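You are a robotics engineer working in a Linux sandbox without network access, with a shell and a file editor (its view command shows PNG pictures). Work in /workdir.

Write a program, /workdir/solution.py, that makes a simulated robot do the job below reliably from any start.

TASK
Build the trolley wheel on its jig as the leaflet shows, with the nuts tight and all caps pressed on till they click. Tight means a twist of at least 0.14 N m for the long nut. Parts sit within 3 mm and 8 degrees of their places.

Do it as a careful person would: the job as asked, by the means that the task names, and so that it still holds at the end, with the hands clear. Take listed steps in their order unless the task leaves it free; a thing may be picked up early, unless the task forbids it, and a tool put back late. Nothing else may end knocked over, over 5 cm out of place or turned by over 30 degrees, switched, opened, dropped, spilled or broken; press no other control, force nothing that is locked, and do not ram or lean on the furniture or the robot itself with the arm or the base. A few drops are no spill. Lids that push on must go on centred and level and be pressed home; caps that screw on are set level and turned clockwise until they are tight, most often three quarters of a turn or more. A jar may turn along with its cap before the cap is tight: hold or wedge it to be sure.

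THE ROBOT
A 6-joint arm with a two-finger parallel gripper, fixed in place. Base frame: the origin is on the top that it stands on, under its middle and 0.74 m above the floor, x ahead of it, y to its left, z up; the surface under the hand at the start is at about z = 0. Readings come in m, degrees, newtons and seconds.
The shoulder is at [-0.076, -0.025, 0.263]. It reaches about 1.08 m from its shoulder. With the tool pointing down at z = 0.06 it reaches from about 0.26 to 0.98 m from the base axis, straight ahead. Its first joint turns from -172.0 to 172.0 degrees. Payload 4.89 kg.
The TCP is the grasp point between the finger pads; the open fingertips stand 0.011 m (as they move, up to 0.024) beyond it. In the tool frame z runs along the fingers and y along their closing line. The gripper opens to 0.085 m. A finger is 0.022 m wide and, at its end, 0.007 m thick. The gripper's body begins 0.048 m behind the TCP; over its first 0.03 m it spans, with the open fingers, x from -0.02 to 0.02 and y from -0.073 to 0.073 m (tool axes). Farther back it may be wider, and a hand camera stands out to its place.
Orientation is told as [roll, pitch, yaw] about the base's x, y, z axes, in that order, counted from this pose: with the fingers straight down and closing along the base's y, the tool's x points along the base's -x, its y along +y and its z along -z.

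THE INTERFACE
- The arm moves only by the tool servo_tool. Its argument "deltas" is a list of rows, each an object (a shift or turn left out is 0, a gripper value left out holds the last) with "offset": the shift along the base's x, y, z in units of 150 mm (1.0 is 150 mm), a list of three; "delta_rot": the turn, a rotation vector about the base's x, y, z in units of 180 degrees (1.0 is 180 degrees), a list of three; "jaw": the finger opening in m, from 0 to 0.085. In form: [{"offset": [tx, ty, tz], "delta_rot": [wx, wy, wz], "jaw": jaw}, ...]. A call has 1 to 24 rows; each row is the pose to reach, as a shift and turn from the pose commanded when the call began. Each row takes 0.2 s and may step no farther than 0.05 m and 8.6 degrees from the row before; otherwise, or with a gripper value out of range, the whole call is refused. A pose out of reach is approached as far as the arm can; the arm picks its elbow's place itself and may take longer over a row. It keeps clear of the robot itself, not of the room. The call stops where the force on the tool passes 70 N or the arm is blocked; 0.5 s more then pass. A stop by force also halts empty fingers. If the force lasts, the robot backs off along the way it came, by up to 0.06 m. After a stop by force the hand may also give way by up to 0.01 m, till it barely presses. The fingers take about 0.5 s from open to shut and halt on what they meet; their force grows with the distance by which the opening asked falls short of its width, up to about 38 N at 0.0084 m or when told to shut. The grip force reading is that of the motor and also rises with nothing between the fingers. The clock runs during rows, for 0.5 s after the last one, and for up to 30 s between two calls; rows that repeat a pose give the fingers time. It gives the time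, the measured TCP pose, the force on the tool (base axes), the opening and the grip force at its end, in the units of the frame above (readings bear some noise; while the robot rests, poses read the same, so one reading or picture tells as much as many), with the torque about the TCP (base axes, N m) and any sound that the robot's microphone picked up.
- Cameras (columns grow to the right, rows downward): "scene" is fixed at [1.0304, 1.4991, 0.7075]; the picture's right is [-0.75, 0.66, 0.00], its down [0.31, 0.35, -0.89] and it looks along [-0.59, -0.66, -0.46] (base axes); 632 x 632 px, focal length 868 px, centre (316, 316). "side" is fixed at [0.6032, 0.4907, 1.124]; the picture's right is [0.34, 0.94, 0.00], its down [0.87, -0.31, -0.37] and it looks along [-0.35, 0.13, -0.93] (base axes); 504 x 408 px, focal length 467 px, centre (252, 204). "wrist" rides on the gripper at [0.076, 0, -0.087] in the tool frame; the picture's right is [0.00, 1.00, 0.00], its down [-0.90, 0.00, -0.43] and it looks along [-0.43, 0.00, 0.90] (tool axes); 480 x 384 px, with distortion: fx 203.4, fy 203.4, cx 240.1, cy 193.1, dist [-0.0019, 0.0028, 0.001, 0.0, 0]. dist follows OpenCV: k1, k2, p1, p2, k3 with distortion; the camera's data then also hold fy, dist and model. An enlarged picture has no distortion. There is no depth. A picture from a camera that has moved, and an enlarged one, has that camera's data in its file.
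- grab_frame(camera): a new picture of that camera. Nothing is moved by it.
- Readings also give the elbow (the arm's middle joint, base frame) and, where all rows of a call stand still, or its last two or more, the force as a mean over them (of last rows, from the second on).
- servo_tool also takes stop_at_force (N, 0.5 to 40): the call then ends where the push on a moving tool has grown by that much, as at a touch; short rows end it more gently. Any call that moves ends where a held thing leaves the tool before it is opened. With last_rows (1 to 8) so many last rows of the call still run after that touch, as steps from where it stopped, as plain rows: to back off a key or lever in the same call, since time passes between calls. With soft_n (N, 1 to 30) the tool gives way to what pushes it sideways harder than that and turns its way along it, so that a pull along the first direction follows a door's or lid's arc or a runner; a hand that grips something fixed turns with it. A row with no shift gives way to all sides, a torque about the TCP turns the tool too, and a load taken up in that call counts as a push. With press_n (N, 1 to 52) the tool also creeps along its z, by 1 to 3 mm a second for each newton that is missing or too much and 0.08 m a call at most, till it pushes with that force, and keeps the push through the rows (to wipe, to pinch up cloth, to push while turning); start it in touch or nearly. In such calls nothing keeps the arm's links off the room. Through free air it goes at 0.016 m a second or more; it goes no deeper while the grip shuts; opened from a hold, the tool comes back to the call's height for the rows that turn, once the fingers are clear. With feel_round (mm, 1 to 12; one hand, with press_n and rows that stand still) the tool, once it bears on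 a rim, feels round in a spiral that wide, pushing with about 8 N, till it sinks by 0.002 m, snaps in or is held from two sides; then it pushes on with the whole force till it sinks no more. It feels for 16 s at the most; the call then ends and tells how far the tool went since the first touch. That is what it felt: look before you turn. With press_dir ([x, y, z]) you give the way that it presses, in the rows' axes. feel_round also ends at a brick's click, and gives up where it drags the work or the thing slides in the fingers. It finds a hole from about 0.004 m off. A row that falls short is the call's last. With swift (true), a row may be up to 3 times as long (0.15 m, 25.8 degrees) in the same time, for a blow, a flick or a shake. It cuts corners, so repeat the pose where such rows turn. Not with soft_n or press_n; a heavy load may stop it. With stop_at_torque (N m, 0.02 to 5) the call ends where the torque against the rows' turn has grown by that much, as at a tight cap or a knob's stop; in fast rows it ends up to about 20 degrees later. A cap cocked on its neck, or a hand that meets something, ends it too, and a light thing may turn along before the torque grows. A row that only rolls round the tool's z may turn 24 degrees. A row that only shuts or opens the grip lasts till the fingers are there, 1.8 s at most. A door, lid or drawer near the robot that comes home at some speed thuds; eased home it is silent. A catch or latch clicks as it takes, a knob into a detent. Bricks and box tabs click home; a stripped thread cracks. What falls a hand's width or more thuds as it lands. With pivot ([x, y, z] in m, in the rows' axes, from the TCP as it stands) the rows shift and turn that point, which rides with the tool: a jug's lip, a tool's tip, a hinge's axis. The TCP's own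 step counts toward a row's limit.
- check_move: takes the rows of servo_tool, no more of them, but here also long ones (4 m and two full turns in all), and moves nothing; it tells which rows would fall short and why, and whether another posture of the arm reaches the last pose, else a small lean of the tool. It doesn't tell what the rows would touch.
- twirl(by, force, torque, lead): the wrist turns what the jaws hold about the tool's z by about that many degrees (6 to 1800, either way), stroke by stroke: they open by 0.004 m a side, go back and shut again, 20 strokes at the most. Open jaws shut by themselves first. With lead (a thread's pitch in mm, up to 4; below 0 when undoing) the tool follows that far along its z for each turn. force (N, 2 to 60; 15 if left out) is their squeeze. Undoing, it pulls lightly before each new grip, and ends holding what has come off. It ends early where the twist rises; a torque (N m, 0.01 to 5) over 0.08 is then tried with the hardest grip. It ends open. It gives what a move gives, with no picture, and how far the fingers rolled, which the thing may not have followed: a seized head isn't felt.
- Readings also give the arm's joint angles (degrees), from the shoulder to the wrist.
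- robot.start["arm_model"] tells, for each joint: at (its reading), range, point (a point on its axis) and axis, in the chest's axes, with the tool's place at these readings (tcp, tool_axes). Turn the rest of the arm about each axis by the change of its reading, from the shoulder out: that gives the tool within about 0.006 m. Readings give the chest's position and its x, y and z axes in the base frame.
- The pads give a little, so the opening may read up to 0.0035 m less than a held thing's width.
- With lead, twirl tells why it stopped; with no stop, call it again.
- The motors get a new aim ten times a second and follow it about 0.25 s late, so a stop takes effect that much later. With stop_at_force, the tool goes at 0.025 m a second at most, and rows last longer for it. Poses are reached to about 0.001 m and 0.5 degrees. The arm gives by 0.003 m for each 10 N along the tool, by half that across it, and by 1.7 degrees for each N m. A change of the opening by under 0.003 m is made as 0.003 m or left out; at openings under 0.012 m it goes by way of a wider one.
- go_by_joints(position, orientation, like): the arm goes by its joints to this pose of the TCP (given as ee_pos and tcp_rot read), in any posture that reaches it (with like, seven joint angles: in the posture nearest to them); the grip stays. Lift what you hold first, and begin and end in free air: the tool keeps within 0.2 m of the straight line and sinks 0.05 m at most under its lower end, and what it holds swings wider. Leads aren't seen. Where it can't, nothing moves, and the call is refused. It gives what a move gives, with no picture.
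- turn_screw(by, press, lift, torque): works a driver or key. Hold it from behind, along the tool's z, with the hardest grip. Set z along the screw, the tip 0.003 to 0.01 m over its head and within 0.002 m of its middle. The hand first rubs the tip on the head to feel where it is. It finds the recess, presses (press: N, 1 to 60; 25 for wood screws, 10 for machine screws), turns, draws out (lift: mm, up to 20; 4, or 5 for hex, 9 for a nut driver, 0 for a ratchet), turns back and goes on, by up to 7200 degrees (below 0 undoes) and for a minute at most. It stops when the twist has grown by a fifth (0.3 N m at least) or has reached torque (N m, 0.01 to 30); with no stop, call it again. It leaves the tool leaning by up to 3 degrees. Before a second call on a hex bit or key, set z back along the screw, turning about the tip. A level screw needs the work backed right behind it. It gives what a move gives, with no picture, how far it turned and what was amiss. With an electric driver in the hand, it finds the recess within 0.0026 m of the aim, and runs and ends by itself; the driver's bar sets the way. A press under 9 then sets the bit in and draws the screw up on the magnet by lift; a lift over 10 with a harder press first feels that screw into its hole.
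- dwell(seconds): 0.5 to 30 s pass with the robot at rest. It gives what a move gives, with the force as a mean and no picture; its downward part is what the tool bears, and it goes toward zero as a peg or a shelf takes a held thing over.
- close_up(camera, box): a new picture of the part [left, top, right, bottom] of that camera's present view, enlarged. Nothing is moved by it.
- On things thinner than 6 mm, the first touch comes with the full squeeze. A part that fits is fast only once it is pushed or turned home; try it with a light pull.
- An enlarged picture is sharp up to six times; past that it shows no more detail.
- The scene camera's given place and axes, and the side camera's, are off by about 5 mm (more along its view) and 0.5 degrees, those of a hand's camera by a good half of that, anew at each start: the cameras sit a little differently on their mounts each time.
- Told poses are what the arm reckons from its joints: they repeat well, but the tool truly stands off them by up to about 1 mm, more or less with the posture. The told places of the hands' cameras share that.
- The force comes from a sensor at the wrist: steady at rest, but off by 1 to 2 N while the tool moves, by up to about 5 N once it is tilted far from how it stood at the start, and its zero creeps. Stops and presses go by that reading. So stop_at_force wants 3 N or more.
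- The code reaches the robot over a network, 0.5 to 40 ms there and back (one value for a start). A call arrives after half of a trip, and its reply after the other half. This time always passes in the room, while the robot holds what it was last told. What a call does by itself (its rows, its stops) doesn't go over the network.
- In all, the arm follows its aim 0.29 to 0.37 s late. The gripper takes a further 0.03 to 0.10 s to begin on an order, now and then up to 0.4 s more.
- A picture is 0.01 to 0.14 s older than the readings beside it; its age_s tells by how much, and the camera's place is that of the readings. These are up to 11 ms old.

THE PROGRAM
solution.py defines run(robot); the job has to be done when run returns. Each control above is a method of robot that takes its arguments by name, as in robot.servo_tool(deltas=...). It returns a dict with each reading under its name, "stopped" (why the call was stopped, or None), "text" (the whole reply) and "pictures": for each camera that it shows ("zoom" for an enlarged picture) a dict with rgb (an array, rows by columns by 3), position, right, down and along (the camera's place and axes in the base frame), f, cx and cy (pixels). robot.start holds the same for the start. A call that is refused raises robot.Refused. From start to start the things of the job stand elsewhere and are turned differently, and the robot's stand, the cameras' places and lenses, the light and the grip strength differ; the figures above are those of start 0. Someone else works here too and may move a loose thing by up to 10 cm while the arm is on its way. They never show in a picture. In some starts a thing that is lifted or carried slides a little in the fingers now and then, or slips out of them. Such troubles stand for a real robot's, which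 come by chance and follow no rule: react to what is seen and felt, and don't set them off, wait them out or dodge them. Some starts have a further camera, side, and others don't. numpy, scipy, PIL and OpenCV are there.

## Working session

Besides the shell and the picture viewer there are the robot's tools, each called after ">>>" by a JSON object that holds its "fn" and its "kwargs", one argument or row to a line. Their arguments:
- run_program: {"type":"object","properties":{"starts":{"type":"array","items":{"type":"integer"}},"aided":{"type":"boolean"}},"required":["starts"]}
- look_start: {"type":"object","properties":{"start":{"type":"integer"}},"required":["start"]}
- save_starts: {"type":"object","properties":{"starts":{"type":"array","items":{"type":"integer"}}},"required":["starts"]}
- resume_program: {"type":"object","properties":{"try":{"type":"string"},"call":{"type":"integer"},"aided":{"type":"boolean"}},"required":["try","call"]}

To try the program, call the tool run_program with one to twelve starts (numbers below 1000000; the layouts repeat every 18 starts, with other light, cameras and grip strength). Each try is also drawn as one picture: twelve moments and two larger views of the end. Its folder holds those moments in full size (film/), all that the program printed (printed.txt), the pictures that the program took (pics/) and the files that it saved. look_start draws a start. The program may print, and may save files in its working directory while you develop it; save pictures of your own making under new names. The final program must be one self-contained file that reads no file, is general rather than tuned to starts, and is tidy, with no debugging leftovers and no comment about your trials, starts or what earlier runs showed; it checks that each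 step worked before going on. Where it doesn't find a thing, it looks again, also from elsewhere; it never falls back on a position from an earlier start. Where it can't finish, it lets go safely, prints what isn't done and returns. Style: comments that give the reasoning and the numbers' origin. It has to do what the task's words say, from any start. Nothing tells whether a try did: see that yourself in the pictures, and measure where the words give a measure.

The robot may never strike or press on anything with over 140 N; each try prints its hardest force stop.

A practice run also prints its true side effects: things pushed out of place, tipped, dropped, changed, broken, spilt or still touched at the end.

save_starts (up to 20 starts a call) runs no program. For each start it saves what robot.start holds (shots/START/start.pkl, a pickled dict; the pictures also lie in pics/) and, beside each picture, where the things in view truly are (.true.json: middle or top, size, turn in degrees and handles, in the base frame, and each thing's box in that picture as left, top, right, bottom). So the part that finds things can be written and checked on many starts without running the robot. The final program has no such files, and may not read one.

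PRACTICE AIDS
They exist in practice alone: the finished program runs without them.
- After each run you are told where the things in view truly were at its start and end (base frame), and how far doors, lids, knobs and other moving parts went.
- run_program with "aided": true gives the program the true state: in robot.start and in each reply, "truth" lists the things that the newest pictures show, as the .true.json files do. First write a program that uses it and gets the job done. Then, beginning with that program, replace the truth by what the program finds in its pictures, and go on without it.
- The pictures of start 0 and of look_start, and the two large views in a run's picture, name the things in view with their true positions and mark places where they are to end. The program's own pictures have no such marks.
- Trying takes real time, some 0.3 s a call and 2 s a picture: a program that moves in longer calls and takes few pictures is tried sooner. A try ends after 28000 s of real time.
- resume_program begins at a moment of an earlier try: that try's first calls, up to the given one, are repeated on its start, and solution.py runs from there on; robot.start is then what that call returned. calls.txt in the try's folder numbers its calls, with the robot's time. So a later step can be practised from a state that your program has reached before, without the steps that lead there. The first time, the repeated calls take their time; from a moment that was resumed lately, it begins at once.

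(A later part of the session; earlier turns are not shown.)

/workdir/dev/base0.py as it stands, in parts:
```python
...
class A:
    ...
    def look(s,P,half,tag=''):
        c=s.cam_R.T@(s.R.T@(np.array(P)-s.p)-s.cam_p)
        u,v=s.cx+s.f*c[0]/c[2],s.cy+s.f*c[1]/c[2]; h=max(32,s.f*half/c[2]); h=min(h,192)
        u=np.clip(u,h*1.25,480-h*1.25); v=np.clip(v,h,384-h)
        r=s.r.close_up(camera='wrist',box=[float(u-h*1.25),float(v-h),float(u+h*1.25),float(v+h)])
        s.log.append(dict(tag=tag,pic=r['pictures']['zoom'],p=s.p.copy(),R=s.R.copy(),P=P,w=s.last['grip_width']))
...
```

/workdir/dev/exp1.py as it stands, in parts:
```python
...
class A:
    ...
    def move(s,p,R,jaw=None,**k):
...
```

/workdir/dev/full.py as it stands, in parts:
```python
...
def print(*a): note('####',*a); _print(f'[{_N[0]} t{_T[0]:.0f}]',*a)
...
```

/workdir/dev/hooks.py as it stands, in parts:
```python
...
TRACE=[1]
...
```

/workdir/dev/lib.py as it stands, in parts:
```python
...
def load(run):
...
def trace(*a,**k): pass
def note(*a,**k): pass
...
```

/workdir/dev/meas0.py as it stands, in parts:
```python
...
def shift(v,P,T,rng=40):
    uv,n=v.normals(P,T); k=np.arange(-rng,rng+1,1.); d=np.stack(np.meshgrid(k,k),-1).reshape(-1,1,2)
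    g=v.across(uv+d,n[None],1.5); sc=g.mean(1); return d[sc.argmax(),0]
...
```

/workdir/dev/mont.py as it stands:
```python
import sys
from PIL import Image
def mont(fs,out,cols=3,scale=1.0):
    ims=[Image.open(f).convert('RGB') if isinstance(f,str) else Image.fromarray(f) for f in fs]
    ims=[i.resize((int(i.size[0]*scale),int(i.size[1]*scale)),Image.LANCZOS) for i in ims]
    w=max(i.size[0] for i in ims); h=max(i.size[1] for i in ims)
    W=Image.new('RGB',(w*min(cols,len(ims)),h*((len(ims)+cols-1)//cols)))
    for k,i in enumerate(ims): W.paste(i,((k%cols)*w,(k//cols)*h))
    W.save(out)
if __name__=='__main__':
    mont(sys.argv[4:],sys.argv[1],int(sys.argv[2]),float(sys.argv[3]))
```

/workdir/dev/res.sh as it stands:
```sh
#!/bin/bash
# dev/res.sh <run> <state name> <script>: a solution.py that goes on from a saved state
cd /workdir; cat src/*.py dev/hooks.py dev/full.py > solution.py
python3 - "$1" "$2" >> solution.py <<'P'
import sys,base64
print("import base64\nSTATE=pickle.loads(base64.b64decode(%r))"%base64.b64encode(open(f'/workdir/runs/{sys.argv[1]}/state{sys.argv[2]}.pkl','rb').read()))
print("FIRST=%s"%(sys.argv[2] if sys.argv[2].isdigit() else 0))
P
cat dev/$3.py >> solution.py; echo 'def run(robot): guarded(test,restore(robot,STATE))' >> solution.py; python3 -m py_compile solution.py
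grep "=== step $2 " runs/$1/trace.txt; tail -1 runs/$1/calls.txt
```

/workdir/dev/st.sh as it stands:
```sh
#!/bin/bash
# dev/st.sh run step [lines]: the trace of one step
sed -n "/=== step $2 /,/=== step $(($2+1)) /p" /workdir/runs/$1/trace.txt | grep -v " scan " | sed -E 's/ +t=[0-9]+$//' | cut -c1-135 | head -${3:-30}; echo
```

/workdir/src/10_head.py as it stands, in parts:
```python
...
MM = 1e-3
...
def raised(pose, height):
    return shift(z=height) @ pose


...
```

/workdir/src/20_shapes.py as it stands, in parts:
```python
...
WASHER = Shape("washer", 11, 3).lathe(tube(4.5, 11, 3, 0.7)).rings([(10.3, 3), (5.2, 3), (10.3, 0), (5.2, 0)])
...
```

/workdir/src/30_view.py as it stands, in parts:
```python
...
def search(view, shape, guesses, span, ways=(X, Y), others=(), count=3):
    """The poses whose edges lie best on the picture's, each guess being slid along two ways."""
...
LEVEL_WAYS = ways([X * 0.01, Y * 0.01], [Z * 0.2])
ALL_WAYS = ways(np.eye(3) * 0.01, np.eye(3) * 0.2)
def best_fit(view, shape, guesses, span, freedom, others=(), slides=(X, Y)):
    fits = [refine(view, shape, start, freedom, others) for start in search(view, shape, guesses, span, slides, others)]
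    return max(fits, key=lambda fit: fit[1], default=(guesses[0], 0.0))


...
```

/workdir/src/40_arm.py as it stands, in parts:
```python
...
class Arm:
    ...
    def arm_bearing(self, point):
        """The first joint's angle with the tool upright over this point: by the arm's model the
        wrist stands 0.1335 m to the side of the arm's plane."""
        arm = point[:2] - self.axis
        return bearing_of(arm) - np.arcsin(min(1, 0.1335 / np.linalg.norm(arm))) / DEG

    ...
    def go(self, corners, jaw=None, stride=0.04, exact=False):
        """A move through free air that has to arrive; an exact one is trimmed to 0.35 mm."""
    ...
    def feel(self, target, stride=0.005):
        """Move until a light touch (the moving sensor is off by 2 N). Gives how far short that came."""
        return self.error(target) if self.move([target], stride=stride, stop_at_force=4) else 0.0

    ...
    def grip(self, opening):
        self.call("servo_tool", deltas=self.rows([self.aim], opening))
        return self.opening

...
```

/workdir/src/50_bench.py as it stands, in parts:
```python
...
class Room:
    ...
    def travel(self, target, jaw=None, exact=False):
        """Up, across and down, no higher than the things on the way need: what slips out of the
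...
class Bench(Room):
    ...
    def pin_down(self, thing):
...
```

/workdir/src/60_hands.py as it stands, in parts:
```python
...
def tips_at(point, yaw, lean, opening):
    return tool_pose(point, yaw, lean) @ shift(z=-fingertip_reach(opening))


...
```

```bash
cd /workdir; sed -n 365,390p runs/042_start20/trace.txt | grep -v " scan " | cut -c1-150; grep -n "^\[28[78]\]" runs/042_start20/moves.txt | cut -c1-230 | head -20;  sed -n 603,622p runs/042_start20/trace.txt | grep -v " scan " | cut -c1-150; grep -n "^\[43[56]\]" runs/042_start20/moves.txt | cut -c1-230 | head
```

```text
   !! servo_tool stopped in row 18: the held thing left the tool; the commanded pose is now the measured one
#### Trying again: the long nut slipped out of the fingers.
  [276] on long nut [474.0, -66.1, 77.9] yaw 46.2 tilt 0.2 m=0.26  t=173
   on: colour 0.00 depth -5.7 off 4.2
  [285] inspect long nut [596.1, -49.9, 8.5] yaw -210.4 tilt 90.0 m=0.79  t=190
  [287] glance long nut [596.4, -49.9, 7.7] yaw -210.5 tilt 90.0 m=1.00  t=190
   down [ 0.5 -0.3 33.1] cost 3.469446951953614e-16
#### Trying again: the fingers met something beside the long nut.
#### Trying again: the arm didn't get to [ 0.609 -0.029  0.095]: out of reach.
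   !! servo_tool stopped in row 3: the force on the tool passed its limit at 94 N (the readings are from after the stop); the commanded pose is now th
#### Trying again: the arm didn't get to [ 0.609 -0.026  0.114]: stopped in row 3: the force on the tool passed its limit at 94 N (the readings are fr
  [288] on long nut [468.6, -65.8, 77.8] yaw 63.7 tilt 0.8 m=0.39  t=191
   on: colour 0.00 depth 2.0 off 2.6
650:[287] 1961.4 #1135 servo n=19 [] jaw=0.0316 p=[609.0, -28.2, 64.6] r=[-0.2, -29.9, -120.6] F=[4.3, 4.8, 3.4] M=[-0.18, 0.06, 0.02] w=0.0323 
651:[288] 1962.5 #1137 servo n=1 [] jaw=None p=[609.1, -29.1, 62.2] r=[-0.1, -29.9, -120.5] F=[4.2, 2.7, 2.9] M=[-0.12, 0.05, 0.02] w=0.0319 
652:[288] 1963.8 #1138 servo n=3 [] jaw=None p=[609.1, -28.5, 62.6] r=[0.0, -29.8, -120.7] F=[5.6, 6.6, 2.6] M=[-0.1, 0.11, -0.09] w=0.0317 
653:[288] 1965.1 #1139 servo n=3 [] jaw=None p=[608.9, -28.0, 62.6] r=[0.0, -29.8, -120.7] F=[5.4, 6.9, 2.5] M=[-0.07, 0.06, -0.12] w=0.0317 
654:[288] 1966.4 #1140 servo n=3 [] jaw=None p=[609.2, -28.2, 62.4] r=[0.0, -30.1, -120.5] F=[6.2, 9.1, 2.0] M=[-0.1, 0.03, -0.14] w=0.0317 
655:[288] 1967.7 #1141 servo n=3 [] jaw=None p=[609.2, -28.9, 62.5] r=[0.0, -29.9, -120.6] F=[9.2, 10.6, -1.3] M=[-0.06, 0.0, -0.19] w=0.0317 
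656:[288] 1968.7 #1142 servo n=8 ['stop_at_force'] jaw=None p=[609.1, -29.4, 59.8] r=[0.1, -30.0, -120.7] F=[3.9, 1.8, -2.2] M=[-0.12, -0.06, 0.03] w=0.0308 stopped in row 2: the force on the tool changed by as much a
657:[288] 1970.7 #1143 servo n=1 [] jaw=0.0358 p=[609.6, -28.8, 59.3] r=[0.2, -30.0, -120.7] F=[3.2, 2.4, -0.2] M=[-0.09, 0.0, 0.0] w=0.0361 
658:[288] 1972.0 #1144 servo n=3 [] jaw=None p=[609.7, -26.9, 78.8] r=[1.9, -28.0, -121.9] F=[19.6, 11.6, -52.8] M=[0.1, -1.53, -0.2] w=0.0337 
659:[288] 1973.1 #1145 servo n=1 [] jaw=0.0387 p=[610.9, -26.2, 82.2] r=[2.0, -27.9, -122.0] F=[20.3, 13.5, -46.0] M=[0.16, -1.49, -0.23] w=0.0363 
660:[288] 1974.1 #1146 servo n=3 [] jaw=None p=[611.5, -23.9, 84.8] r=[3.2, -26.2, -122.8] F=[5.1, 6.3, -3.1] M=[-0.03, -0.08, -0.11] w=0.0381 stopped in row 3: the force on the tool passed its limit at 
661:[288] 1976.1 #1147 servo n=1 [] jaw=0.0431 p=[612.7, -23.5, 81.9] r=[3.3, -25.9, -123.0] F=[4.2, 3.3, -3.9] M=[-0.08, -0.12, -0.05] w=0.0429 
662:[288] 1977.4 #1148 servo n=3 [] jaw=None p=[609.1, -23.9, 120.3] r=[2.1, -27.3, -121.9] F=[1.5, 1.6, 1.7] M=[-0.11, 0.12, -0.01] w=0.0431 
663:[288] 1982.5 #1150 servo n=21 [] jaw=0.085 p=[444.5, -110.9, 184.9] r=[-0.3, -0.7, -120.0] F=[1.2, 0.3, 0.9] M=[-0.02, 0.14, -0.02] w=0.0847 
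664:[288] 1988.1 #1153 servo n=24 [] jaw=0.085 p=[469.1, -70.3, 184.5] r=[-0.2, 0.2, 23.8] F=[1.3, -0.1, 0.4] M=[0.01, 0.17, -0.01] w=0.0847 
665:[288] 1989.4 #1154 servo n=3 [] jaw=0.085 p=[469.7, -68.1, 184.5] r=[-0.2, 0.2, 30.0] F=[1.1, -0.3, 0.4] M=[0.06, 0.13, -0.01] w=0.0847 
   !! servo_tool stopped in row 7: the held thing left the tool; the commanded pose is now the measured one
#### Trying again: the hub cap slipped out of the fingers.
  [430] on hub cap [503.9, -99.0, 68.2] yaw 43.5 tilt 2.0 m=0.21  t=260
   on: colour 0.10 depth 9.4 off 4.1
  [433] inspect hub cap [568.8, -184.6, 24.0] yaw -179.9 tilt 180.0 m=0.83  t=263
  [435] glance hub cap [569.4, -184.8, 23.0] yaw -179.9 tilt 180.0 m=0.44  t=264
   down [-0.8  0.2 22.8] cost 5.0
#### Trying again: the fingers met something beside the hub cap.
   !! servo_tool stopped in row 3: the force on the tool passed its limit at 90 N (the readings are from after the stop); the commanded pose is now th
#### Trying again: the arm didn't get to [ 0.574 -0.194  0.087]: stopped in row 3: the force on the tool passed its limit at 90 N (the readings are fr
  [436] on hub cap [496.4, -99.3, 85.0] yaw 43.4 tilt 0.3 m=0.20  t=264
   on: colour 0.08 depth -4.7 off 3.6
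  [439] inspect hub cap [568.8, -184.5, 24.0] yaw -179.9 tilt 180.0 m=0.84  t=268
  [441] glance hub cap [568.9, -184.2, 22.7] yaw -179.8 tilt 180.0 m=0.51  t=268
   down [-0.3  2.2 -0.6] cost 5.000000000000011
   !! servo_tool stopped in row 7: the held thing left the tool; the commanded pose is now the measured one
#### Trying again: the hub cap slipped out of the fingers.
  [442] on hub cap [500.5, -95.7, 69.2] yaw 43.5 tilt 1.8 m=0.25  t=269
1087:[435] 3247.8 #1815 servo n=19 [] jaw=0.059399999999999994 p=[574.8, -195.1, 61.4] r=[0.7, -30.4, 120.1] F=[3.9, -4.1, 0.4] M=[0.23, 0.44, 0.19] w=0.0627 
1088:[436] 3248.9 #1817 servo n=1 [] jaw=None p=[575.1, -194.4, 60.5] r=[-0.2, -30.1, 120.3] F=[4.2, -3.3, 0.3] M=[0.26, 0.45, 0.14] w=0.0631 
1089:[436] 3250.2 #1818 servo n=3 [] jaw=None p=[574.9, -194.4, 59.5] r=[0.1, -29.7, 119.9] F=[4.0, -2.9, 0.4] M=[0.22, 0.4, 0.15] w=0.0631 
1090:[436] 3251.6 #1819 servo n=3 [] jaw=None p=[574.8, -194.1, 60.0] r=[-0.4, -29.8, 120.3] F=[5.6, -3.6, -0.7] M=[0.18, 0.41, 0.15] w=0.0631 
1091:[436] 3252.9 #1820 servo n=7 ['stop_at_force'] jaw=None p=[573.9, -193.9, 52.3] r=[-0.4, -29.9, 120.1] F=[2.7, -0.4, -2.4] M=[0.23, 0.39, 0.11] w=0.0607 stopped in row 4: the force on the tool changed by as much a
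1092:[436] 3254.0 #1821 servo n=1 [] jaw=0.0657 p=[573.9, -193.6, 52.4] r=[-0.4, -29.9, 120.1] F=[2.8, -0.3, -2.6] M=[0.22, 0.39, 0.11] w=0.066 
1093:[436] 3255.3 #1822 servo n=3 [] jaw=None p=[573.4, -195.9, 74.0] r=[-2.6, -28.8, 122.4] F=[10.0, -16.7, -46.2] M=[0.38, -1.13, 0.72] w=0.0645 
1094:[436] 3256.3 #1823 servo n=4 [] jaw=None p=[573.6, -196.6, 74.8] r=[-3.8, -27.5, 123.4] F=[4.4, -3.6, -11.8] M=[0.21, 0.03, 0.24] w=0.0656 stopped in row 3: the force on the tool passed its limit at 
1095:[436] 3258.5 #1824 servo n=1 [] jaw=0.07060000000000001 p=[573.5, -198.2, 72.2] r=[-4.6, -27.0, 124.0] F=[3.3, -1.8, -6.8] M=[0.15, 0.13, 0.18] w=0.0704 
1096:[436] 3259.8 #1825 servo n=3 [] jaw=None p=[571.2, -197.5, 111.7] r=[-2.0, -28.4, 121.7] F=[2.6, -0.1, -2.3] M=[0.16, 0.38, 0.1] w=0.0708 
```

```bash
cd /workdir; python3 dev/mont.py tmp/a.png 3 0.8 runs/042_start20/v28[5-8].jpg runs/042_start20/v43[3-6].jpg; cat dev/lib.py dev/ed.py dev/goon.py
```

```text
import glob,pickle,sys
_src=''.join(open(f).read() for f in sorted(glob.glob('/workdir/src/*.py')))
exec(compile(_src,'src','exec'))
from mont import mont
def overlay(view,shape,pose,others=(),scale=1,im=None,col=(0,255,0)):
    if im is None: im=cv2.resize(view.rgb,None,fx=scale,fy=scale,interpolation=cv2.INTER_CUBIC)
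    if pose is None: return im
    _,px,_=view.visible_edges(shape,pose,others)
    for u,v in (px+.5)*scale-.5: cv2.circle(im,(int(round(u*16)),int(round(v*16))),10,col,-1,cv2.LINE_AA,4)
    return im
np.set_printoptions(suppress=True,linewidth=200,precision=3)
SH={s.name:s for s in (JIG,RACK,STAND,LEAFLET,*HOLDS)}
def load(run):
    out={}
    with open(f'/workdir/runs/{run}/log.pkl','rb') as f:
        while True:
            try: e=pickle.load(f)
            except EOFError: break
            vs=[]
            for d in e['views']:
                v=View(dict(d,rgb=cv2.imdecode(d['rgb'],1)),d['tool'],d['w'],np.zeros(6)); v.pose=d['pose']; v.eye=v.pose[:3,3]; vs.append(v)
            e['views']=vs; e['shape']=SH[e['shape']]; e['others']=[(SH[n],p) for n,p in e['others']]; out[e['n']]=e
    return out
def fmt(p): return f'{np.round(p[:3,3]*1e3,1).tolist()} yaw {yaw_of(p):.1f} tilt {tilt_of(p):.1f}'
def trace(*a,**k): pass
def note(*a,**k): pass
class FakeArm(Arm):
    def __init__(s,axis): s.axis=axis; s.aim=s.pose=tool_pose([0.2,0.5,0.2],60); s.held=None; s.opening=0.085
    def reaches(s,c): return True
def bench_of(run,n):
    d=pickle.load(open(f'/workdir/runs/{run}/state{n}.pkl','rb'))
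    b=Bench.__new__(Bench); b.arm=FakeArm(d['axis'])
    for k in('jig','frame','front','wood'): setattr(b,k,d[k])
    for k in('fixed','built','loose'): setattr(b,k,[Thing(SH[n],p) for n,p in d[k]])
    return b
def sub(f,a,b,n=1):
    s=open(f).read(); assert a in s,(f,a); open(f,'w').write(s.replace(a,b,n))
def cut(f,a,z,b):
    """replace from a up to (not including) z"""
    s=open(f).read(); i=s.index(a); j=s.index(z,i) if z else len(s); open(f,'w').write(s[:i]+b+s[j:])
P='/workdir/src/'
T,S,V,A,G,B,H,J=(P+x+'.py' for x in ('10_head','20_shapes','30_view','40_arm','45_jig','50_bench','60_hands','70_job'))
def test(job): job.done=FIRST; job.build()
```

View /workdir/tmp/a.png

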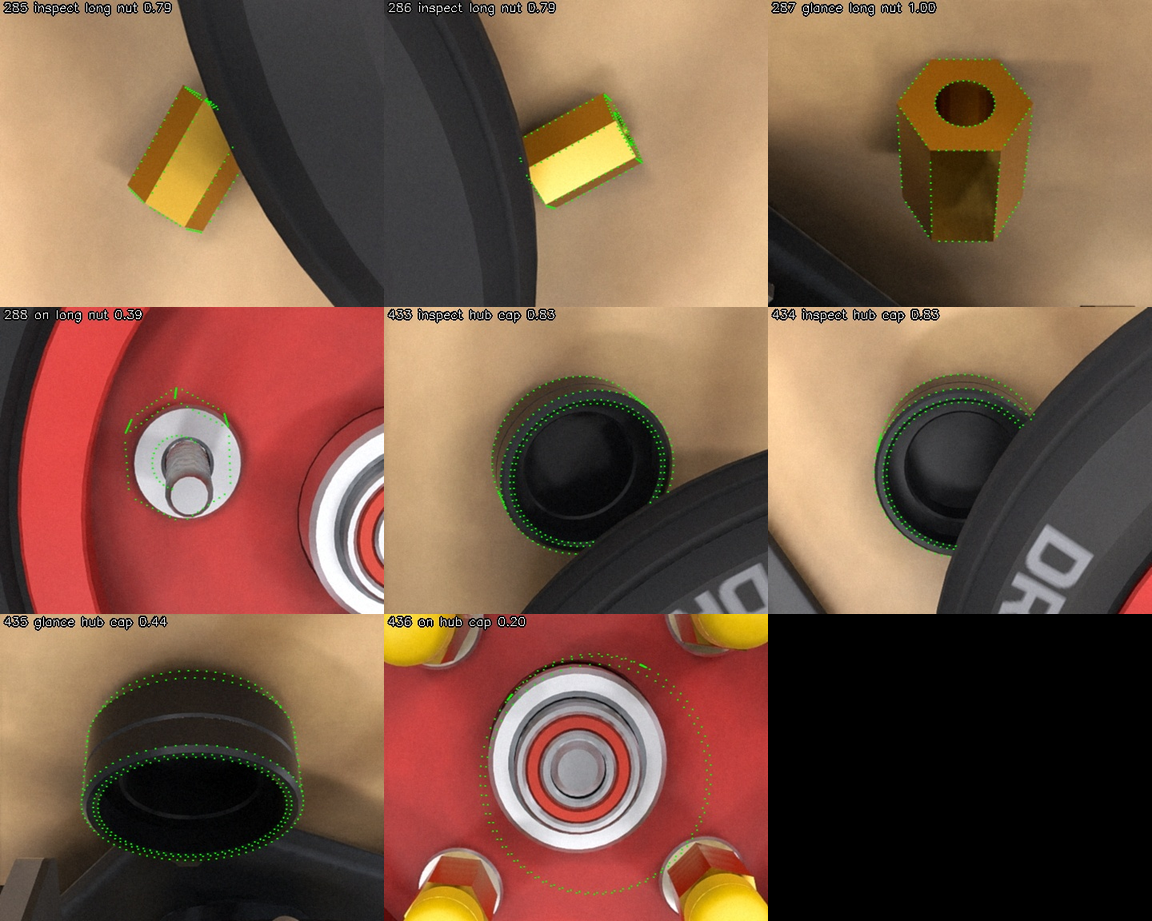

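```bash
cd /workdir; for s in 18 19 22 25 30; do echo "--- $s"; grep -v " scan " runs/042_start$s/trace.txt | grep -B7 "washer slipped\|not on the washer" | grep -v "inspect\|wheel hub\|on: colour\|^--\|=== step" | sed -E 's/ +t=[0-9]+$//; s/; the commanded.*//' | cut -c1-120; done
```

```text
--- 18
  [148] glance washer [108.7, 719.1, -0.0] yaw 0.1 tilt 0.0 m=1.00
   down [ 0.1 -0.4 -1.9] cost 5.000000246463232
   !! servo_tool stopped in row 3: the held thing left the tool
#### Trying again: the washer slipped out of the fingers.
--- 19
  [160] glance washer [80.6, 700.0, -0.0] yaw 0.2 tilt 0.0 m=0.93
   down [ 0.4  0.4 -1.6] cost 5.00000020123638
   !! servo_tool stopped in row 3: the held thing left the tool
#### Trying again: the washer slipped out of the fingers.
--- 22
  [178] glance washer [77.8, 799.7, -0.0] yaw 0.1 tilt 0.0 m=1.00
   down [ 0.5  0.7 -0.7] cost 5.0000002464632205
  [179] held washer [77.9, 799.2, 24.3] yaw 0.1 tilt 0.3 m=0.99
   held d [0.  0.4 1. ] rot [0.  0.3 0. ] w 22.1
   !! servo_tool stopped in row 5: the held thing left the tool
#### Trying again: the washer slipped out of the fingers.
  [295] glance washer [117.9, 860.4, -0.0] yaw 0.1 tilt 0.0 m=1.00
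   down [ 0.1 -0.1 -0.8] cost 6.220817761121704
   !! servo_tool stopped in row 3: the held thing left the tool
#### Trying again: the washer slipped out of the fingers.
  [414] glance washer [118.6, 856.0, -0.0] yaw 0.2 tilt 0.0 m=1.00
   down [-0.3  0.3 -0.9] cost 5.84480701736281
   !! servo_tool stopped in row 4: the held thing left the tool
#### Trying again: the washer slipped out of the fingers.
--- 25
  [279] on washer [167.6, 532.1, 69.4] yaw 45.3 tilt 0.1 m=0.99
  [284] glance washer [138.5, 790.8, -0.0] yaw 0.1 tilt 0.0 m=0.98
   down [-0.   0.2 -1.1] cost 5.0000002464632205
#### Trying again: the fingers shut to 0.0119 m, not on the washer.
  [305] glance washer [139.9, 791.7, -0.0] yaw 0.1 tilt 0.0 m=1.00
   down [ 0.1  0.4 -1.1] cost 5.000000142295612
  [306] held washer [139.3, 792.1, 23.6] yaw 0.1 tilt 0.2 m=0.98
   held d [-0.6 -0.7  0.6] rot [ 0.4 -0.1  0. ] w 20.3
   !! servo_tool stopped in row 10: the held thing left the tool
#### Trying again: the washer slipped out of the fingers.
  [307] on washer [229.5, 466.4, 76.2] yaw 45.4 tilt 1.6 m=0.22
  [325] glance washer [151.4, 751.9, -0.0] yaw 0.1 tilt 0.0 m=1.00
   down [ 0.  -0.2 -1. ] cost 5.0
   !! servo_tool stopped in row 1: the held thing left the tool
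#### Trying again: the fingers shut to 0.0112 m, not on the washer.
--- 30
  [149] glance washer [-8.9, 759.5, -0.0] yaw 0.1 tilt 0.0 m=0.91
   down [-0.  -0.2 -1.5] cost 5.0000002012363804
   !! servo_tool stopped in row 1: the held thing left the tool
#### Trying again: the fingers shut to 0.0120 m, not on the washer.
  [150] on washer [69.9, 532.3, 76.7] yaw 45.1 tilt 1.5 m=0.23
  [167] glance washer [-7.4, 754.5, -0.0] yaw 0.1 tilt 0.0 m=1.00
   down [-0.3  0.5 -1.7] cost 5.000000000000001
   !! servo_tool stopped in row 3: the held thing left the tool
#### Trying again: the washer slipped out of the fingers.
  [168] on washer [69.8, 532.7, 66.3] yaw 45.1 tilt 1.6 m=0.17
  [190] glance washer [-7.6, 754.7, -0.0] yaw 0.1 tilt 0.0 m=1.00
   down [-0.3  0.5 -1.6] cost 5.0000002012363804
   !! servo_tool stopped in row 4: the held thing left the tool
#### Trying again: the washer slipped out of the fingers.
```

```bash
cd /workdir; cat > dev/wash.py <<'E'
import glob,re,sys
for f in sorted(glob.glob('/workdir/runs/%s*/trace.txt'%sys.argv[1])):
    L=[l for l in open(f) if ' scan ' not in l]; M=open(f.replace('trace','moves')).readlines()
    for i,l in enumerate(L):
        m=re.search(r'\[(\d+)\] glance washer \[(.*?), (.*?), (.*?)\]',l)
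        if m and not 14<float(m[4])<20:
            n=int(m[1])+1; mv=[x for x in M if x.startswith(f'[{n}] ') and ' servo' in x]
            k=[j for j,x in enumerate(mv) if 'jaw=0.012' in x]
            if not k: continue
            k=k[0]; g=lambda x:(re.search(r'p=\[.*?, .*?, (.*?)\]',x)[1],re.search(r'F=\[.*?, .*?, (.*?)\]',x)[1],re.search(r' w=(\S+)',x)[1])
            rest=''.join(L[i+1:i+7]); ok='FAIL' if 'Trying' in ''.join(L[i+1:i+4]) else 'late' if 'Trying' in rest else 'ok'
            print(f.split('/')[3][:11],n,m[2],m[3],m[4],ok,re.search(r'r=\[.*?\]',mv[k])[0],*['/'.join(g(x)) for x in mv[k-2:k+2]])
E
python3 dev/wash.py 0
```

```text
038_start15 177 89.9 729.9 -0.0 ok r=[0.0, 0.0, 105.2] 23.3/1.1/0.032 23.2/4.7/0.032 24.0/6.5/0.022 48.8/-0.5/0.022
038_start17 167 78.4 699.9 -0.0 ok r=[0.0, -0.4, 60.1] 23.3/1.2/0.032 23.2/5.0/0.032 24.0/8.9/0.022 48.5/0.0/0.022
042_start18 149 108.7 719.1 -0.0 FAIL r=[0.1, -0.1, 59.8] 22.7/0.3/0.0317 22.6/4.5/0.0317 23.4/6.7/0.0221 45.3/-0.6/0.0109
042_start18 164 94.5 728.4 -0.0 ok r=[0.0, 0.0, 59.9] 22.4/0.0/0.0317 22.4/4.2/0.0317 23.1/6.9/0.0221 48.1/-0.7/0.0221
042_start19 161 80.6 700.0 -0.0 FAIL r=[0.0, 0.1, -179.7] 23.0/1.0/0.0317 22.9/5.1/0.0317 23.8/7.5/0.0213 38.6/0.2/0.0104
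042_start19 177 80.5 693.0 -0.0 ok r=[0.0, 0.0, 150.1] 22.9/1.1/0.0325 22.9/5.3/0.0325 23.7/7.7/0.0216 48.2/0.0/0.0216
042_start20 222 820.0 -60.8 0.0 ok r=[0.0, -0.1, -60.2] 23.4/0.9/0.0323 23.4/4.3/0.0323 24.3/6.9/0.0205 49.2/0.1/0.0205
042_start21 151 159.3 769.5 -0.0 ok r=[0.0, -0.1, 60.6] 23.4/0.4/0.032 23.4/4.1/0.032 24.1/6.2/0.022 49.1/-1.4/0.022
042_start22 179 77.8 799.7 -0.0 late r=[0.1, 0.0, 60.1] 23.9/1.1/0.0325 23.8/4.8/0.0325 24.4/8.5/0.0221 49.7/-0.1/0.0221
042_start22 296 117.9 860.4 -0.0 FAIL r=[0.0, 0.0, -0.2] 23.7/1.2/0.0316 23.7/4.5/0.0316 24.4/6.5/0.0213 39.1/-0.4/0.0112
042_start22 415 118.6 856.0 -0.0 FAIL r=[-0.1, -0.3, 120.2] 23.6/1.4/0.0319 23.6/5.9/0.0319 24.3/6.1/0.0216 48.9/-0.3/0.0104
042_start22 534 135.2 856.5 -0.0 ok r=[0.0, 0.1, -29.6] 23.6/0.4/0.0319 23.6/3.8/0.0319 24.5/7.0/0.0221 49.3/-0.8/0.0221
042_start23 155 140.4 730.1 -0.0 ok r=[0.0, 0.0, 30.1] 23.2/0.5/0.0324 23.2/6.1/0.0324 24.0/7.0/0.0204 47.9/-0.4/0.0204
042_start25 285 138.5 790.8 -0.0 FAIL r=[0.4, 0.1, -29.9] 23.5/1.1/0.0318 23.4/4.5/0.0318 27.3/12.3/0.0119 27.3/0.4/0.0171
042_start25 306 139.9 791.7 -0.0 late r=[-0.1, -0.1, 149.8] 23.5/0.8/0.0325 23.4/4.6/0.0325 24.2/5.6/0.0203 48.4/0.0/0.0203
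042_start25 326 151.4 751.9 -0.0 FAIL r=[0.0, 0.0, 120.1] 23.5/1.3/0.0325 23.5/4.5/0.0325 27.2/1.0/0.0112 27.1/-0.1/0.0164
042_start25 341 151.7 752.9 -0.0 ok r=[0.1, -0.1, 120.0] 23.5/1.1/0.0315 23.4/4.8/0.0315 24.1/7.0/0.0203 49.2/-0.3/0.0203
042_start28 160 139.7 729.6 -0.0 ok r=[0.0, 0.0, 90.1] 23.1/0.5/0.0316 23.1/4.5/0.0316 23.7/7.0/0.0204 48.2/-0.4/0.0204
042_start29 213 128.6 720.0 -0.0 ok r=[0.1, -0.1, 29.9] 23.5/0.6/0.0319 23.5/4.4/0.0325 24.1/6.7/0.0204 49.0/-0.1/0.0204
042_start29 222 59.2 690.0 -0.0 ok r=[0.0, -0.2, 75.0] 23.6/1.3/0.0319 23.6/5.2/0.0319 24.3/7.4/0.0204 48.9/-0.1/0.0204
042_start30 150 -8.9 759.5 -0.0 FAIL r=[0.1, -0.2, -180.0] 23.0/0.7/0.0319 23.0/4.2/0.0324 26.6/2.2/0.012 26.6/0.3/0.0173
042_start30 168 -7.4 754.5 -0.0 FAIL r=[0.1, -0.2, 59.8] 22.8/1.4/0.0324 22.8/4.7/0.0324 23.8/7.0/0.0216 42.7/-0.9/0.0125
042_start30 191 -7.6 754.7 -0.0 FAIL r=[-0.2, 0.1, 60.4] 23.0/1.2/0.0324 22.9/4.9/0.0324 23.8/6.7/0.0204 48.4/-0.2/0.0125
042_start30 208 -1.5 748.8 -0.0 ok r=[0.1, -0.3, 59.9] 22.9/0.7/0.0319 22.9/4.4/0.0319 23.7/6.2/0.0204 48.3/-0.7/0.0204
042_start30 217 70.5 849.9 -0.0 ok r=[0.1, -0.1, 30.2] 22.7/0.9/0.0319 22.6/4.2/0.0324 23.4/5.7/0.0204 48.5/-0.8/0.0204
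042_start31 292 130.4 720.2 -0.0 ok r=[0.0, 0.0, 60.1] 23.2/0.0/0.0321 23.1/4.3/0.0321 23.9/5.9/0.0216 48.8/-0.9/0.0216
042_start32 151 80.5 770.7 -0.0 ok r=[0.0, 0.0, -30.3] 23.0/1.4/0.0318 22.9/5.2/0.0326 23.6/6.3/0.0218 48.6/0.4/0.0218
```

```bash
cd /workdir; grep -h -A1 "held washer" runs/042_start{21,23,28,32}/trace.txt | grep -o " w .*" | tr '\n' ' '; cat > dev/wtest.py <<'E'
def test(job):
    b,arm,h=job.bench,job.arm,job.hands; TRACE[0]=0
    w=min([t for t in b.loose if t.shape is WASHER],key=lambda t:t.pose[2,3])
    rng=np.random.default_rng(1); res={}; lost=True
    V=[(9.5,2.5),(3,2.5),(5,2.5),(9.5,6),(3,6),(3,0)]
    for k in range(48):
        sq,pr=V[k%len(V)]
        if lost: b.pin_down(w)
        yaw=arm.arm_bearing(w.middle)+rng.uniform(-90,90)
        tool=tips_at(w.pose[:3,3]+Z*0.0004,yaw,0,0.022)
        b.travel(raised(tool,0.035),0.032)
        pose,m=best_fit(arm.look(w.middle,0.02),WASHER,[w.pose],0.005,LEVEL_WAYS); w.pose=pose
        tool=tips_at(w.pose[:3,3]+Z*0.0004,yaw,0,0.022)
        arm.go([raised(tool,0.035)],exact=True); arm.feel(tool); arm.feel(raised(tool,-0.006)); z0=arm.pose[2,3]
        if pr: arm.move([raised(arm.pose,-pr*MM)]*2)
        f0=arm.force[2]; z1=arm.pose[2,3]
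        w1=arm.grip(0.022-sq*MM); f1=arm.force[2]; z2=arm.pose[2,3]
        arm.move([raised(tool,0.02)],stride=0.012); arm.move([shift(0.02,0,0.02)@tool,raised(tool,0.02),raised(tool,0.02)])
        w2=arm.opening
        v=arm.look(arm.tips,0.02); _,m=best_fit(v,WASHER,[raised(w.pose,0.02)],0.003,ALL_WAYS)
        ok=m>0.6 and w2>w1-0.0008; res.setdefault((sq,pr),[]).append(int(ok))
        note(sq,pr,ok,'z %.1f %.1f %.1f f %.1f %.1f w %.1f %.1f m %.2f'%(z0*1e3,z1*1e3,z2*1e3,f0,f1,w1*1e3,w2*1e3,m))
        if ok: arm.feel(tool)
        arm.grip(0.032); arm.go([raised(tool,0.035)]); lost=not ok
    print(res)
E
dev/res.sh 042_start30 7 wtest
```

```text
 w 22.0  w 22.0  w 22.0  w 22.0  w 21.2  w 21.2  w 22.0  w 22.0  w 22.0  w 22.0  w 20.4  w 20.4  w 22.1  w 22.1  w 21.1  w 21.1  w 21.1  w 21.1  w 20.4  w 20.4  w 21.9  w 21.9  w 21.9  w 21.9  w 21.9  w 21.9  w 21.9  w 21.9  w 20.4  w 20.4  w 21.8  w 21.8  w 21.8  w 21.8  w 21.8  w 21.8  w 21.8  w 21.8  w 21.8  w 21.8 === step 7 washer clock 816 call 628
1662 2846.6 s servo_tool
```

>>> {"fn": "resume_program", "kwargs": {
  "try": "042_start30",
  "call": 628
}}

```text
start 30: the program ran to its end; ended at 1856 s after 830 calls; force stops 0; side effects: none; picture: runs/043_start30/film.png
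truly, at the start (base frame, m): 
truly, at the end (base frame, m): studded hub middle [0.1, 0.5, 0.077], turned 90.0 degrees; sealed bearing middle [0.1, 0.5, 0.056], turned 10.0 degrees; sealed bearing middle [0.1, 0.5, 0.082], turned 168.0 degrees; spacer tube middle [0.1, 0.5, 0.069], turned 138.0 degrees; rim half middle [0.099, 0.5, 0.058], turned 90.0 degrees; rim half middle [0.1, 0.501, 0.076], turned 89.0 degrees; solid tyre middle [0.1, 0.501, 0.067], turned 115.0 degrees; flat washer middle [0.267, 0.653, 0.019], turned 90.0 degrees; flat washer middle [0.219, 0.653, 0.019], turned 90.0 degrees; flat washer middle [0.063, 0.884, 0.002], turned 120.0 degrees; flat washer middle [-0.01, 0.759, 0.002], turned 105.0 degrees; long nut middle [0.06, 0.78, 0.009], turned -107.0 degrees; stud cap middle [0.281, 0.443, 0.009], turned -92.0 degrees; long nut middle [-0.05, 0.82, 0.009], turned -110.0 degrees; stud cap middle [0.009, 0.851, 0.009], turned -52.0 degrees; long nut middle [-0.079, 0.579, 0.009], turned -101.0 degrees
[0 t1856] {(9.5, 2.5): [1, 0, 0, 0, 1, 0, 1, 0], (3, 2.5): [0, 1, 1, 1, 1, 1, 1, 0], (5, 2.5): [0, 1, 1, 1, 1, 1, 1, 1], (9.5, 6): [1, 1, 1, 0, 1, 1, 1, 1], (3, 6): [1, 1, 1, 1, 1, 1, 1, 1], (3, 0): [0, 1, 1, 0, 0, 0, 0, 1]}
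[0 t1856] finished
```

```bash
cd /workdir; grep "^[0-9]" runs/043_start30/trace.txt | sort -s -k1,2 | cut -c1-80
```

```text
3 0 False z 23.0 23.0 26.4 f 0.8 4.0 w 19.2 19.2 m 0.09
3 0 True z 22.8 22.8 23.5 f 0.8 2.1 w 22.1 22.1 m 0.91
3 0 True z 22.9 22.9 23.5 f 0.9 1.8 w 20.4 20.4 m 0.96
3 0 False z 22.8 22.8 23.8 f 0.9 2.6 w 20.4 18.7 m 0.08
3 0 False z 22.7 22.7 26.4 f 0.7 3.1 w 18.7 18.7 m 0.08
3 0 False z 22.9 22.9 26.0 f 1.0 2.7 w 18.7 18.7 m 0.08
3 0 False z 22.7 22.7 23.8 f 0.4 1.6 w 19.9 18.7 m 0.08
3 0 True z 22.6 22.6 23.5 f 0.5 1.3 w 21.6 21.6 m 0.97
3 2.5 False z 22.8 22.7 26.1 f 4.1 8.6 w 16.3 18.7 m 0.07
3 2.5 True z 22.9 22.8 23.5 f 4.3 6.2 w 20.4 20.4 m 0.96
3 2.5 True z 22.9 22.8 23.3 f 4.5 5.8 w 22.1 22.1 m 0.95
3 2.5 True z 22.9 22.8 23.6 f 3.9 5.5 w 22.1 22.1 m 1.00
3 2.5 True z 22.8 22.7 23.4 f 4.3 5.8 w 20.4 20.4 m 0.95
3 2.5 True z 22.8 22.8 23.3 f 4.3 5.6 w 22.1 22.1 m 1.00
3 2.5 True z 22.6 22.6 23.7 f 4.2 5.7 w 20.4 20.4 m 0.84
3 2.5 False z 22.8 22.8 24.1 f 4.0 5.4 w 21.6 19.2 m 0.11
3 6 True z 22.8 22.7 23.3 f 12.0 12.3 w 21.6 21.6 m 0.99
3 6 True z 22.9 22.7 23.2 f 11.3 12.0 w 21.6 21.6 m 0.97
3 6 True z 22.7 22.6 23.5 f 11.5 11.8 w 20.4 20.4 m 0.99
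3 6 True z 22.7 22.7 23.2 f 11.2 11.9 w 20.4 20.4 m 0.86
3 6 True z 22.9 22.7 23.6 f 10.9 12.3 w 22.1 22.1 m 1.00
3 6 True z 22.8 22.7 23.5 f 11.0 12.0 w 21.6 21.6 m 0.91
3 6 True z 22.7 22.6 23.3 f 10.9 12.1 w 21.6 21.6 m 0.95
3 6 True z 22.7 22.7 23.4 f 11.3 12.1 w 21.6 21.6 m 0.86
5 2.5 False z 22.8 22.8 24.4 f 4.4 7.0 w 19.9 17.3 m 0.10
5 2.5 True z 22.8 22.8 23.6 f 4.3 5.5 w 22.1 22.1 m 0.91
5 2.5 True z 22.9 22.9 23.3 f 4.1 5.0 w 21.6 21.6 m 0.99
5 2.5 True z 22.8 22.8 23.5 f 4.2 6.0 w 21.6 21.6 m 0.97
5 2.5 True z 22.6 22.6 23.5 f 5.7 6.5 w 21.6 21.6 m 0.88
5 2.5 True z 22.8 22.8 23.5 f 4.0 5.4 w 22.1 22.1 m 0.93
5 2.5 True z 22.9 22.8 23.6 f 3.5 5.6 w 21.6 21.6 m 0.93
5 2.5 True z 22.7 22.6 23.4 f 4.0 4.7 w 20.4 20.4 m 0.94
9.5 2.5 True z 22.9 22.9 23.8 f 4.9 6.7 w 20.4 20.4 m 0.83
9.5 2.5 False z 22.7 22.5 23.5 f 5.9 5.9 w 22.1 10.8 m 0.11
9.5 2.5 False z 22.7 22.7 23.6 f 4.0 6.0 w 21.6 12.5 m 0.13
9.5 2.5 False z 23.0 23.0 24.0 f 4.4 7.0 w 20.4 12.7 m 0.04
9.5 2.5 True z 22.8 22.8 23.4 f 4.2 5.6 w 20.4 20.4 m 0.98
9.5 2.5 False z 22.8 22.8 26.6 f 3.8 8.0 w 12.0 12.0 m 0.12
9.5 2.5 True z 22.9 22.7 23.5 f 5.1 5.0 w 20.4 20.4 m 1.00
9.5 2.5 False z 22.9 22.8 23.5 f 3.4 6.6 w 20.4 12.7 m 0.10
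9.5 6 True z 23.0 22.8 23.4 f 11.8 12.7 w 21.1 21.1 m 0.95
9.5 6 True z 22.8 22.7 23.4 f 11.2 12.1 w 22.1 22.1 m 0.98
9.5 6 True z 22.8 22.7 23.6 f 11.8 12.6 w 21.6 21.6 m 0.99
9.5 6 False z 22.8 22.7 23.5 f 11.2 12.1 w 22.1 10.8 m 0.13
9.5 6 True z 22.8 22.7 23.5 f 11.7 12.2 w 20.4 20.4 m 0.97
9.5 6 True z 22.9 22.8 23.6 f 10.9 11.8 w 20.4 20.4 m 0.93
9.5 6 True z 22.9 22.7 23.4 f 10.7 11.5 w 20.4 20.4 m 0.97
9.5 6 True z 22.7 22.6 23.5 f 11.2 11.8 w 21.6 21.6 m 0.87
```

```bash
cd /workdir; sed -i 's/    V=.*/    V=[(4,6),(4,9),(4,12),(6,9)]/; s/range(48)/range(56)/' dev/wtest.py; dev/res.sh 042_start22 7 wtest; python3 - <<'E'
import pickle
d=pickle.load(open('/workdir/runs/042_start22/state7.pkl','rb')); print([(n,p[:3,3].round(3).tolist()) for n,p in d['loose'] if n=='washer'])
E
```

```text
=== step 7 washer clock 883 call 657
2760 3326.8 s servo_tool
[('washer', [0.318, 0.652, 0.022]), ('washer', [0.366, 0.654, 0.017]), ('washer', [0.078, 0.8, 0.001]), ('washer', [0.118, 0.86, 0.001])]
```

>>> {"fn": "resume_program", "kwargs": {
  "try": "042_start22",
  "call": 657
}}

```text
start 22: the program ran to its end; ended at 1976 s after 864 calls; force stops 0; side effects: none; picture: runs/044_start22/film.png
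truly, at the start (base frame, m): 
truly, at the end (base frame, m): studded hub middle [0.2, 0.5, 0.077], turned 90.0 degrees; sealed bearing middle [0.2, 0.5, 0.082], turned -63.0 degrees; sealed bearing middle [0.2, 0.5, 0.056], turned 8.0 degrees; spacer tube middle [0.2, 0.5, 0.069], turned -41.0 degrees; rim half middle [0.199, 0.501, 0.058], turned 90.0 degrees; rim half middle [0.2, 0.501, 0.076], turned -90.0 degrees; solid tyre middle [0.2, 0.501, 0.067], turned 120.0 degrees; flat washer middle [0.367, 0.653, 0.019], turned 90.0 degrees; flat washer middle [0.319, 0.653, 0.019], turned 90.0 degrees; flat washer middle [0.079, 0.8, 0.002], turned 105.0 degrees; flat washer middle [0.124, 0.837, 0.002], turned 101.0 degrees; long nut middle [0.361, 0.569, 0.009], turned 155.0 degrees; stud cap middle [0.291, 0.352, 0.009], turned -47.0 degrees; long nut middle [0.159, 0.8, 0.009], turned -61.0 degrees; stud cap middle [0.048, 0.573, 0.009], turned 99.0 degrees; long nut middle [0.05, 0.65, 0.009], turned 137.0 degrees
[0 t1976] {(4, 6): [1, 1, 0, 1, 1, 1, 1, 1, 1, 1, 1, 1, 1, 1], (4, 9): [1, 1, 1, 1, 1, 1, 1, 1, 1, 1, 1, 1, 1, 1], (4, 12): [1, 1, 1, 1, 1, 1, 1, 1, 1, 1, 1, 1, 1, 1], (6, 9): [1, 1, 1, 1, 0, 1, 1, 1, 1, 1, 1, 1, 1, 1]}
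[0 t1976] finished
```

```bash
cd /workdir; dev/st.sh 042_start25 5 40 | grep -v "on: col\| on tyre"; grep -v " scan " runs/042_start25/trace.txt | sed -n '/\[221\]/,/\[250\]/p' | cut -c1-130; python3 dev/mont.py tmp/a.png 3 0.8 runs/042_start25/v10[2-4].jpg runs/042_start25/v12[89].jpg runs/042_start25/v130.jpg; grep "^\[105\]\|^\[131\]" runs/042_start25/moves.txt | cut -c1-170 | grep -v "jaw=0.085" | head -16
```

```text
=== step 5 tyre clock 395 call 329
  [72] inspect washer [222.0, 653.4, 17.0] yaw 0.0 tilt 0.0 m=1.00
  [74] glance washer [222.0, 653.1, 17.0] yaw 0.1 tilt 0.0 m=1.00
   down [ 0.1 -0.   0.1] cost 0.0
  [75] held washer [221.3, 653.1, 44.2] yaw 0.1 tilt 0.1 m=1.00
   held d [0.2 0.4 0.3] rot [-0.1  0.   0. ] w 20.3
  [76] held washer [139.1, 790.3, 31.3] yaw 15.4 tilt 0.4 m=0.95
   held d [ 0.  -0.2  0.3] rot [0.1 0.2 0. ] w 20.3
  [77] inspect hub cap [243.4, 399.8, 0.0] yaw -0.3 tilt 0.0 m=0.90
  [79] glance hub cap [244.0, 399.6, 0.0] yaw -0.5 tilt 0.0 m=0.79
   down [-0.1 -0.2  0.2] cost 0.0
  [80] held hub cap [243.6, 399.3, 28.2] yaw -0.5 tilt 0.3 m=0.89
   held d [ 0.3  0.3 -0.5] rot [-0.1 -0.2  0. ] w 46.5
  [81] held hub cap [309.6, 260.9, 29.4] yaw -30.9 tilt 0.2 m=0.90
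   held d [-0.1 -0.2  0.1] rot [-0.  0. -0.] w 46.5
  [82] inspect stud cap [274.9, 578.1, 0.0] yaw 0.1 tilt 0.0 m=0.98
  [84] glance stud cap [275.7, 578.0, -0.0] yaw 0.1 tilt 0.0 m=0.99
   down [0.  0.1 0. ] cost 1.4229560936958782e-07
  [85] held stud cap [275.6, 577.8, 28.0] yaw 0.1 tilt 0.8 m=0.92
   held d [ 0.4 -0.  -0.5] rot [ 0.1 -0.8  0. ] w 16.8
  [86] held stud cap [68.9, 811.1, 30.0] yaw 0.1 tilt 2.7 m=1.00
   held d [ 0.6  0.  -0.6] rot [ 0.1 -2.6 -0. ] w 16.8
  [87] inspect long nut [340.0, 499.2, 8.5] yaw -199.3 tilt 90.0 m=0.99
  [89] glance long nut [339.8, 498.7, 8.5] yaw -199.3 tilt 90.0 m=1.00
   down [-0.2 -0.1 -0.3] cost 0.0
  [90] held long nut [339.5, 498.4, 36.2] yaw -111.0 tilt 90.0 m=0.99
   held d [0.3 0.  0.2] rot [-0.  -0.1 -0.4] w 19.6
  [91] held long nut [120.5, 848.6, 38.3] yaw -96.9 tilt 89.9 m=0.99
   held d [-0.4  0.1 -0.1] rot [-0.   0.1 -0. ] w 19.6
  [92] inspect tyre [117.4, 234.1, 0.0] yaw 0.0 tilt 0.0 m=0.92
  [94] glance tyre [118.5, 234.2, 0.0] yaw -0.0 tilt 0.0 m=0.72
   down [-0.3 -0.4 -0.1] cost 5.014300791902828
  [95] held tyre [117.1, 264.6, 28.5] yaw -0.1 tilt 0.4 m=0.65
   held d [0.8 0.3 0.2] rot [-0.3  0.3 -0. ] w 43.7
  [96] held tyre [198.9, 501.2, 115.8] yaw 10.1 tilt 0.1 m=0.64
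   held d [-0.1  0.2 -0. ] rot [ 0.   0.1 -0. ] w 43.7
   insert tyre short 0.0 err [0. 0. 0.] [ 0.1  0.4 -0.1] [ 0.1  0.1 -4.8]
  [99] wheel hub [198.8, 500.7, 45.5] yaw 45.4 tilt 0.0 m=0.97

  [221] held long nut [54.4, 679.8, 30.9] yaw -209.7 tilt 48.0 m=0.54  t=163
   held d [-5.3  2.5 -1.3] rot [ -9.4 -41.6  -4. ] w 10.5
  [222] on upper rim half [197.9, 500.3, 65.3] yaw 45.4 tilt 0.9 m=0.61  t=164
   on: colour 0.11 depth 4.3 off 1.2
  [238] inspect upper rim half [333.9, 933.3, 0.0] yaw 70.2 tilt 0.0 m=0.94  t=180
  [240] inspect long nut [326.7, 785.3, 8.5] yaw -254.1 tilt 90.0 m=0.93  t=181
  [242] glance long nut [326.9, 785.0, 8.5] yaw -254.3 tilt 90.0 m=0.97  t=182
   down [0.2 0.4 0.1] cost 7.0
  [243] held long nut [326.7, 784.6, 36.5] yaw 34.4 tilt 89.8 m=0.96  t=182
   held d [ 0.2 -0.  -0.2] rot [0.2 0.5 0. ] w 24.1
  [244] held long nut [48.6, 674.4, 37.8] yaw -21.8 tilt 90.4 m=1.00  t=182
   held d [-0.1 -0.2  0.2] rot [-0.  -0.1 -0.2] w 24.1
  [245] glance upper rim half [335.2, 933.2, -0.2] yaw 70.8 tilt 0.0 m=0.93  t=182
   down [-1.   0.1  0.4] cost 4.166666666666667
  [246] inspect upper rim half [293.1, 791.1, 4.8] yaw 70.1 tilt 4.9 m=1.00  t=186
  [248] glance upper rim half [293.3, 790.5, 5.7] yaw 70.1 tilt 4.9 m=0.97  t=187
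   down [ 1.8  0.7 -5. ] cost 18.12552315954859
  [249] held upper rim half [294.2, 791.3, 30.5] yaw 70.4 tilt 5.1 m=0.93  t=187
   held d [-1.2 -1.4 -0.2] rot [ 0.5  0.1 -0.3] w 59.5
  [250] held upper rim half [199.0, 500.3, 116.3] yaw 45.1 tilt 0.6 m=0.93  t=187
[105] 607.8 #476 servo n=1 [] jaw=None p=[337.6, 786.2, 61.6] r=[-0.1, 0.2, 14.9] F=[0.4, -0.6, 0.5] M=[0.12, 0.05, 0.01] w=0.0311 
[105] 609.0 #477 servo n=3 [] jaw=None p=[337.2, 785.9, 61.0] r=[0.1, -0.2, 14.3] F=[0.3, -0.2, 0.5] M=[0.03, 0.03, 0.01] w=0.0311 
[105] 610.2 #478 servo n=3 [] jaw=None p=[337.0, 785.8, 60.8] r=[-0.1, 0.2, 14.9] F=[0.0, 0.4, -0.5] M=[-0.05, -0.01, 0.0] w=0.0311 
[105] 611.4 #479 servo n=3 [] jaw=None p=[337.1, 786.2, 61.2] r=[0.1, -0.2, 14.3] F=[0.1, -0.4, -0.4] M=[0.05, 0.0, 0.01] w=0.0311 
[105] 613.1 #480 servo n=6 ['stop_at_force'] jaw=None p=[337.5, 786.5, 31.7] r=[0.1, -0.2, 14.8] F=[0.3, 0.3, 0.1] M=[-0.02, 0.03, 0.0] w=0.0311 
[105] 614.3 #481 servo n=1 [] jaw=0.010100000000000003 p=[338.0, 787.2, 36.8] r=[0.1, 0.0, 14.9] F=[0.5, -1.8, 9.0] M=[0.05, 0.01, -0.01] w=0.0129 
[105] 615.9 #482 servo n=1 [] jaw=0.0179 p=[337.9, 787.1, 36.4] r=[0.2, -0.1, 14.9] F=[-0.1, 0.3, 0.1] M=[-0.05, -0.02, 0.0] w=0.0175 
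[105] 617.1 #483 servo n=3 [] jaw=None p=[337.1, 786.1, 67.1] r=[0.2, -0.1, 14.9] F=[0.0, 0.1, -0.2] M=[-0.01, 0.0, -0.01] w=0.0175 
[131] 699.7 #535 servo n=1 [] jaw=None p=[337.1, 785.1, 60.7] r=[0.1, 0.0, 14.9] F=[0.2, 0.5, 0.4] M=[-0.06, 0.03, 0.01] w=0.0318 
[131] 700.9 #536 servo n=3 [] jaw=None p=[337.0, 785.0, 62.0] r=[0.1, 0.1, 14.9] F=[-0.2, -0.6, -0.3] M=[0.08, -0.04, 0.01] w=0.0318 
[131] 702.1 #537 servo n=3 [] jaw=None p=[337.1, 785.1, 61.0] r=[0.1, 0.1, 14.4] F=[-0.2, 0.0, 0.5] M=[0.0, -0.05, 0.01] w=0.0318 
[131] 703.9 #538 servo n=6 ['stop_at_force'] jaw=None p=[338.0, 785.1, 31.4] r=[-0.4, -0.1, 14.9] F=[0.1, 0.3, 0.5] M=[-0.01, 0.0, 0.02] w=0.0318 
[131] 704.9 #539 servo n=1 [] jaw=0.010100000000000003 p=[338.5, 786.0, 36.3] r=[-0.2, -0.4, 14.9] F=[0.6, -1.2, 8.4] M=[-0.08, 0.09, 0.0] w=0.0136 
[131] 705.8 #540 servo n=5 [] jaw=None p=[337.5, 785.1, 55.1] r=[-0.2, -0.3, 15.0] F=[0.1, -0.1, 0.1] M=[0.01, 0.02, 0.0] w=0.0105 stopped in row 3: the held thing left t
[131] 707.0 #541 servo n=3 [] jaw=None p=[337.2, 784.9, 85.3] r=[-0.2, -0.3, 15.0] F=[-0.2, 0.1, -0.1] M=[0.0, -0.02, 0.0] w=0.0105 
[131] 712.0 #544 servo n=21 [] jaw=None p=[60.0, 681.7, 65.7] r=[-0.1, -0.5, 30.0] F=[0.0, -0.3, 0.3] M=[0.07, 0.0, 0.02] w=0.0105 
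```

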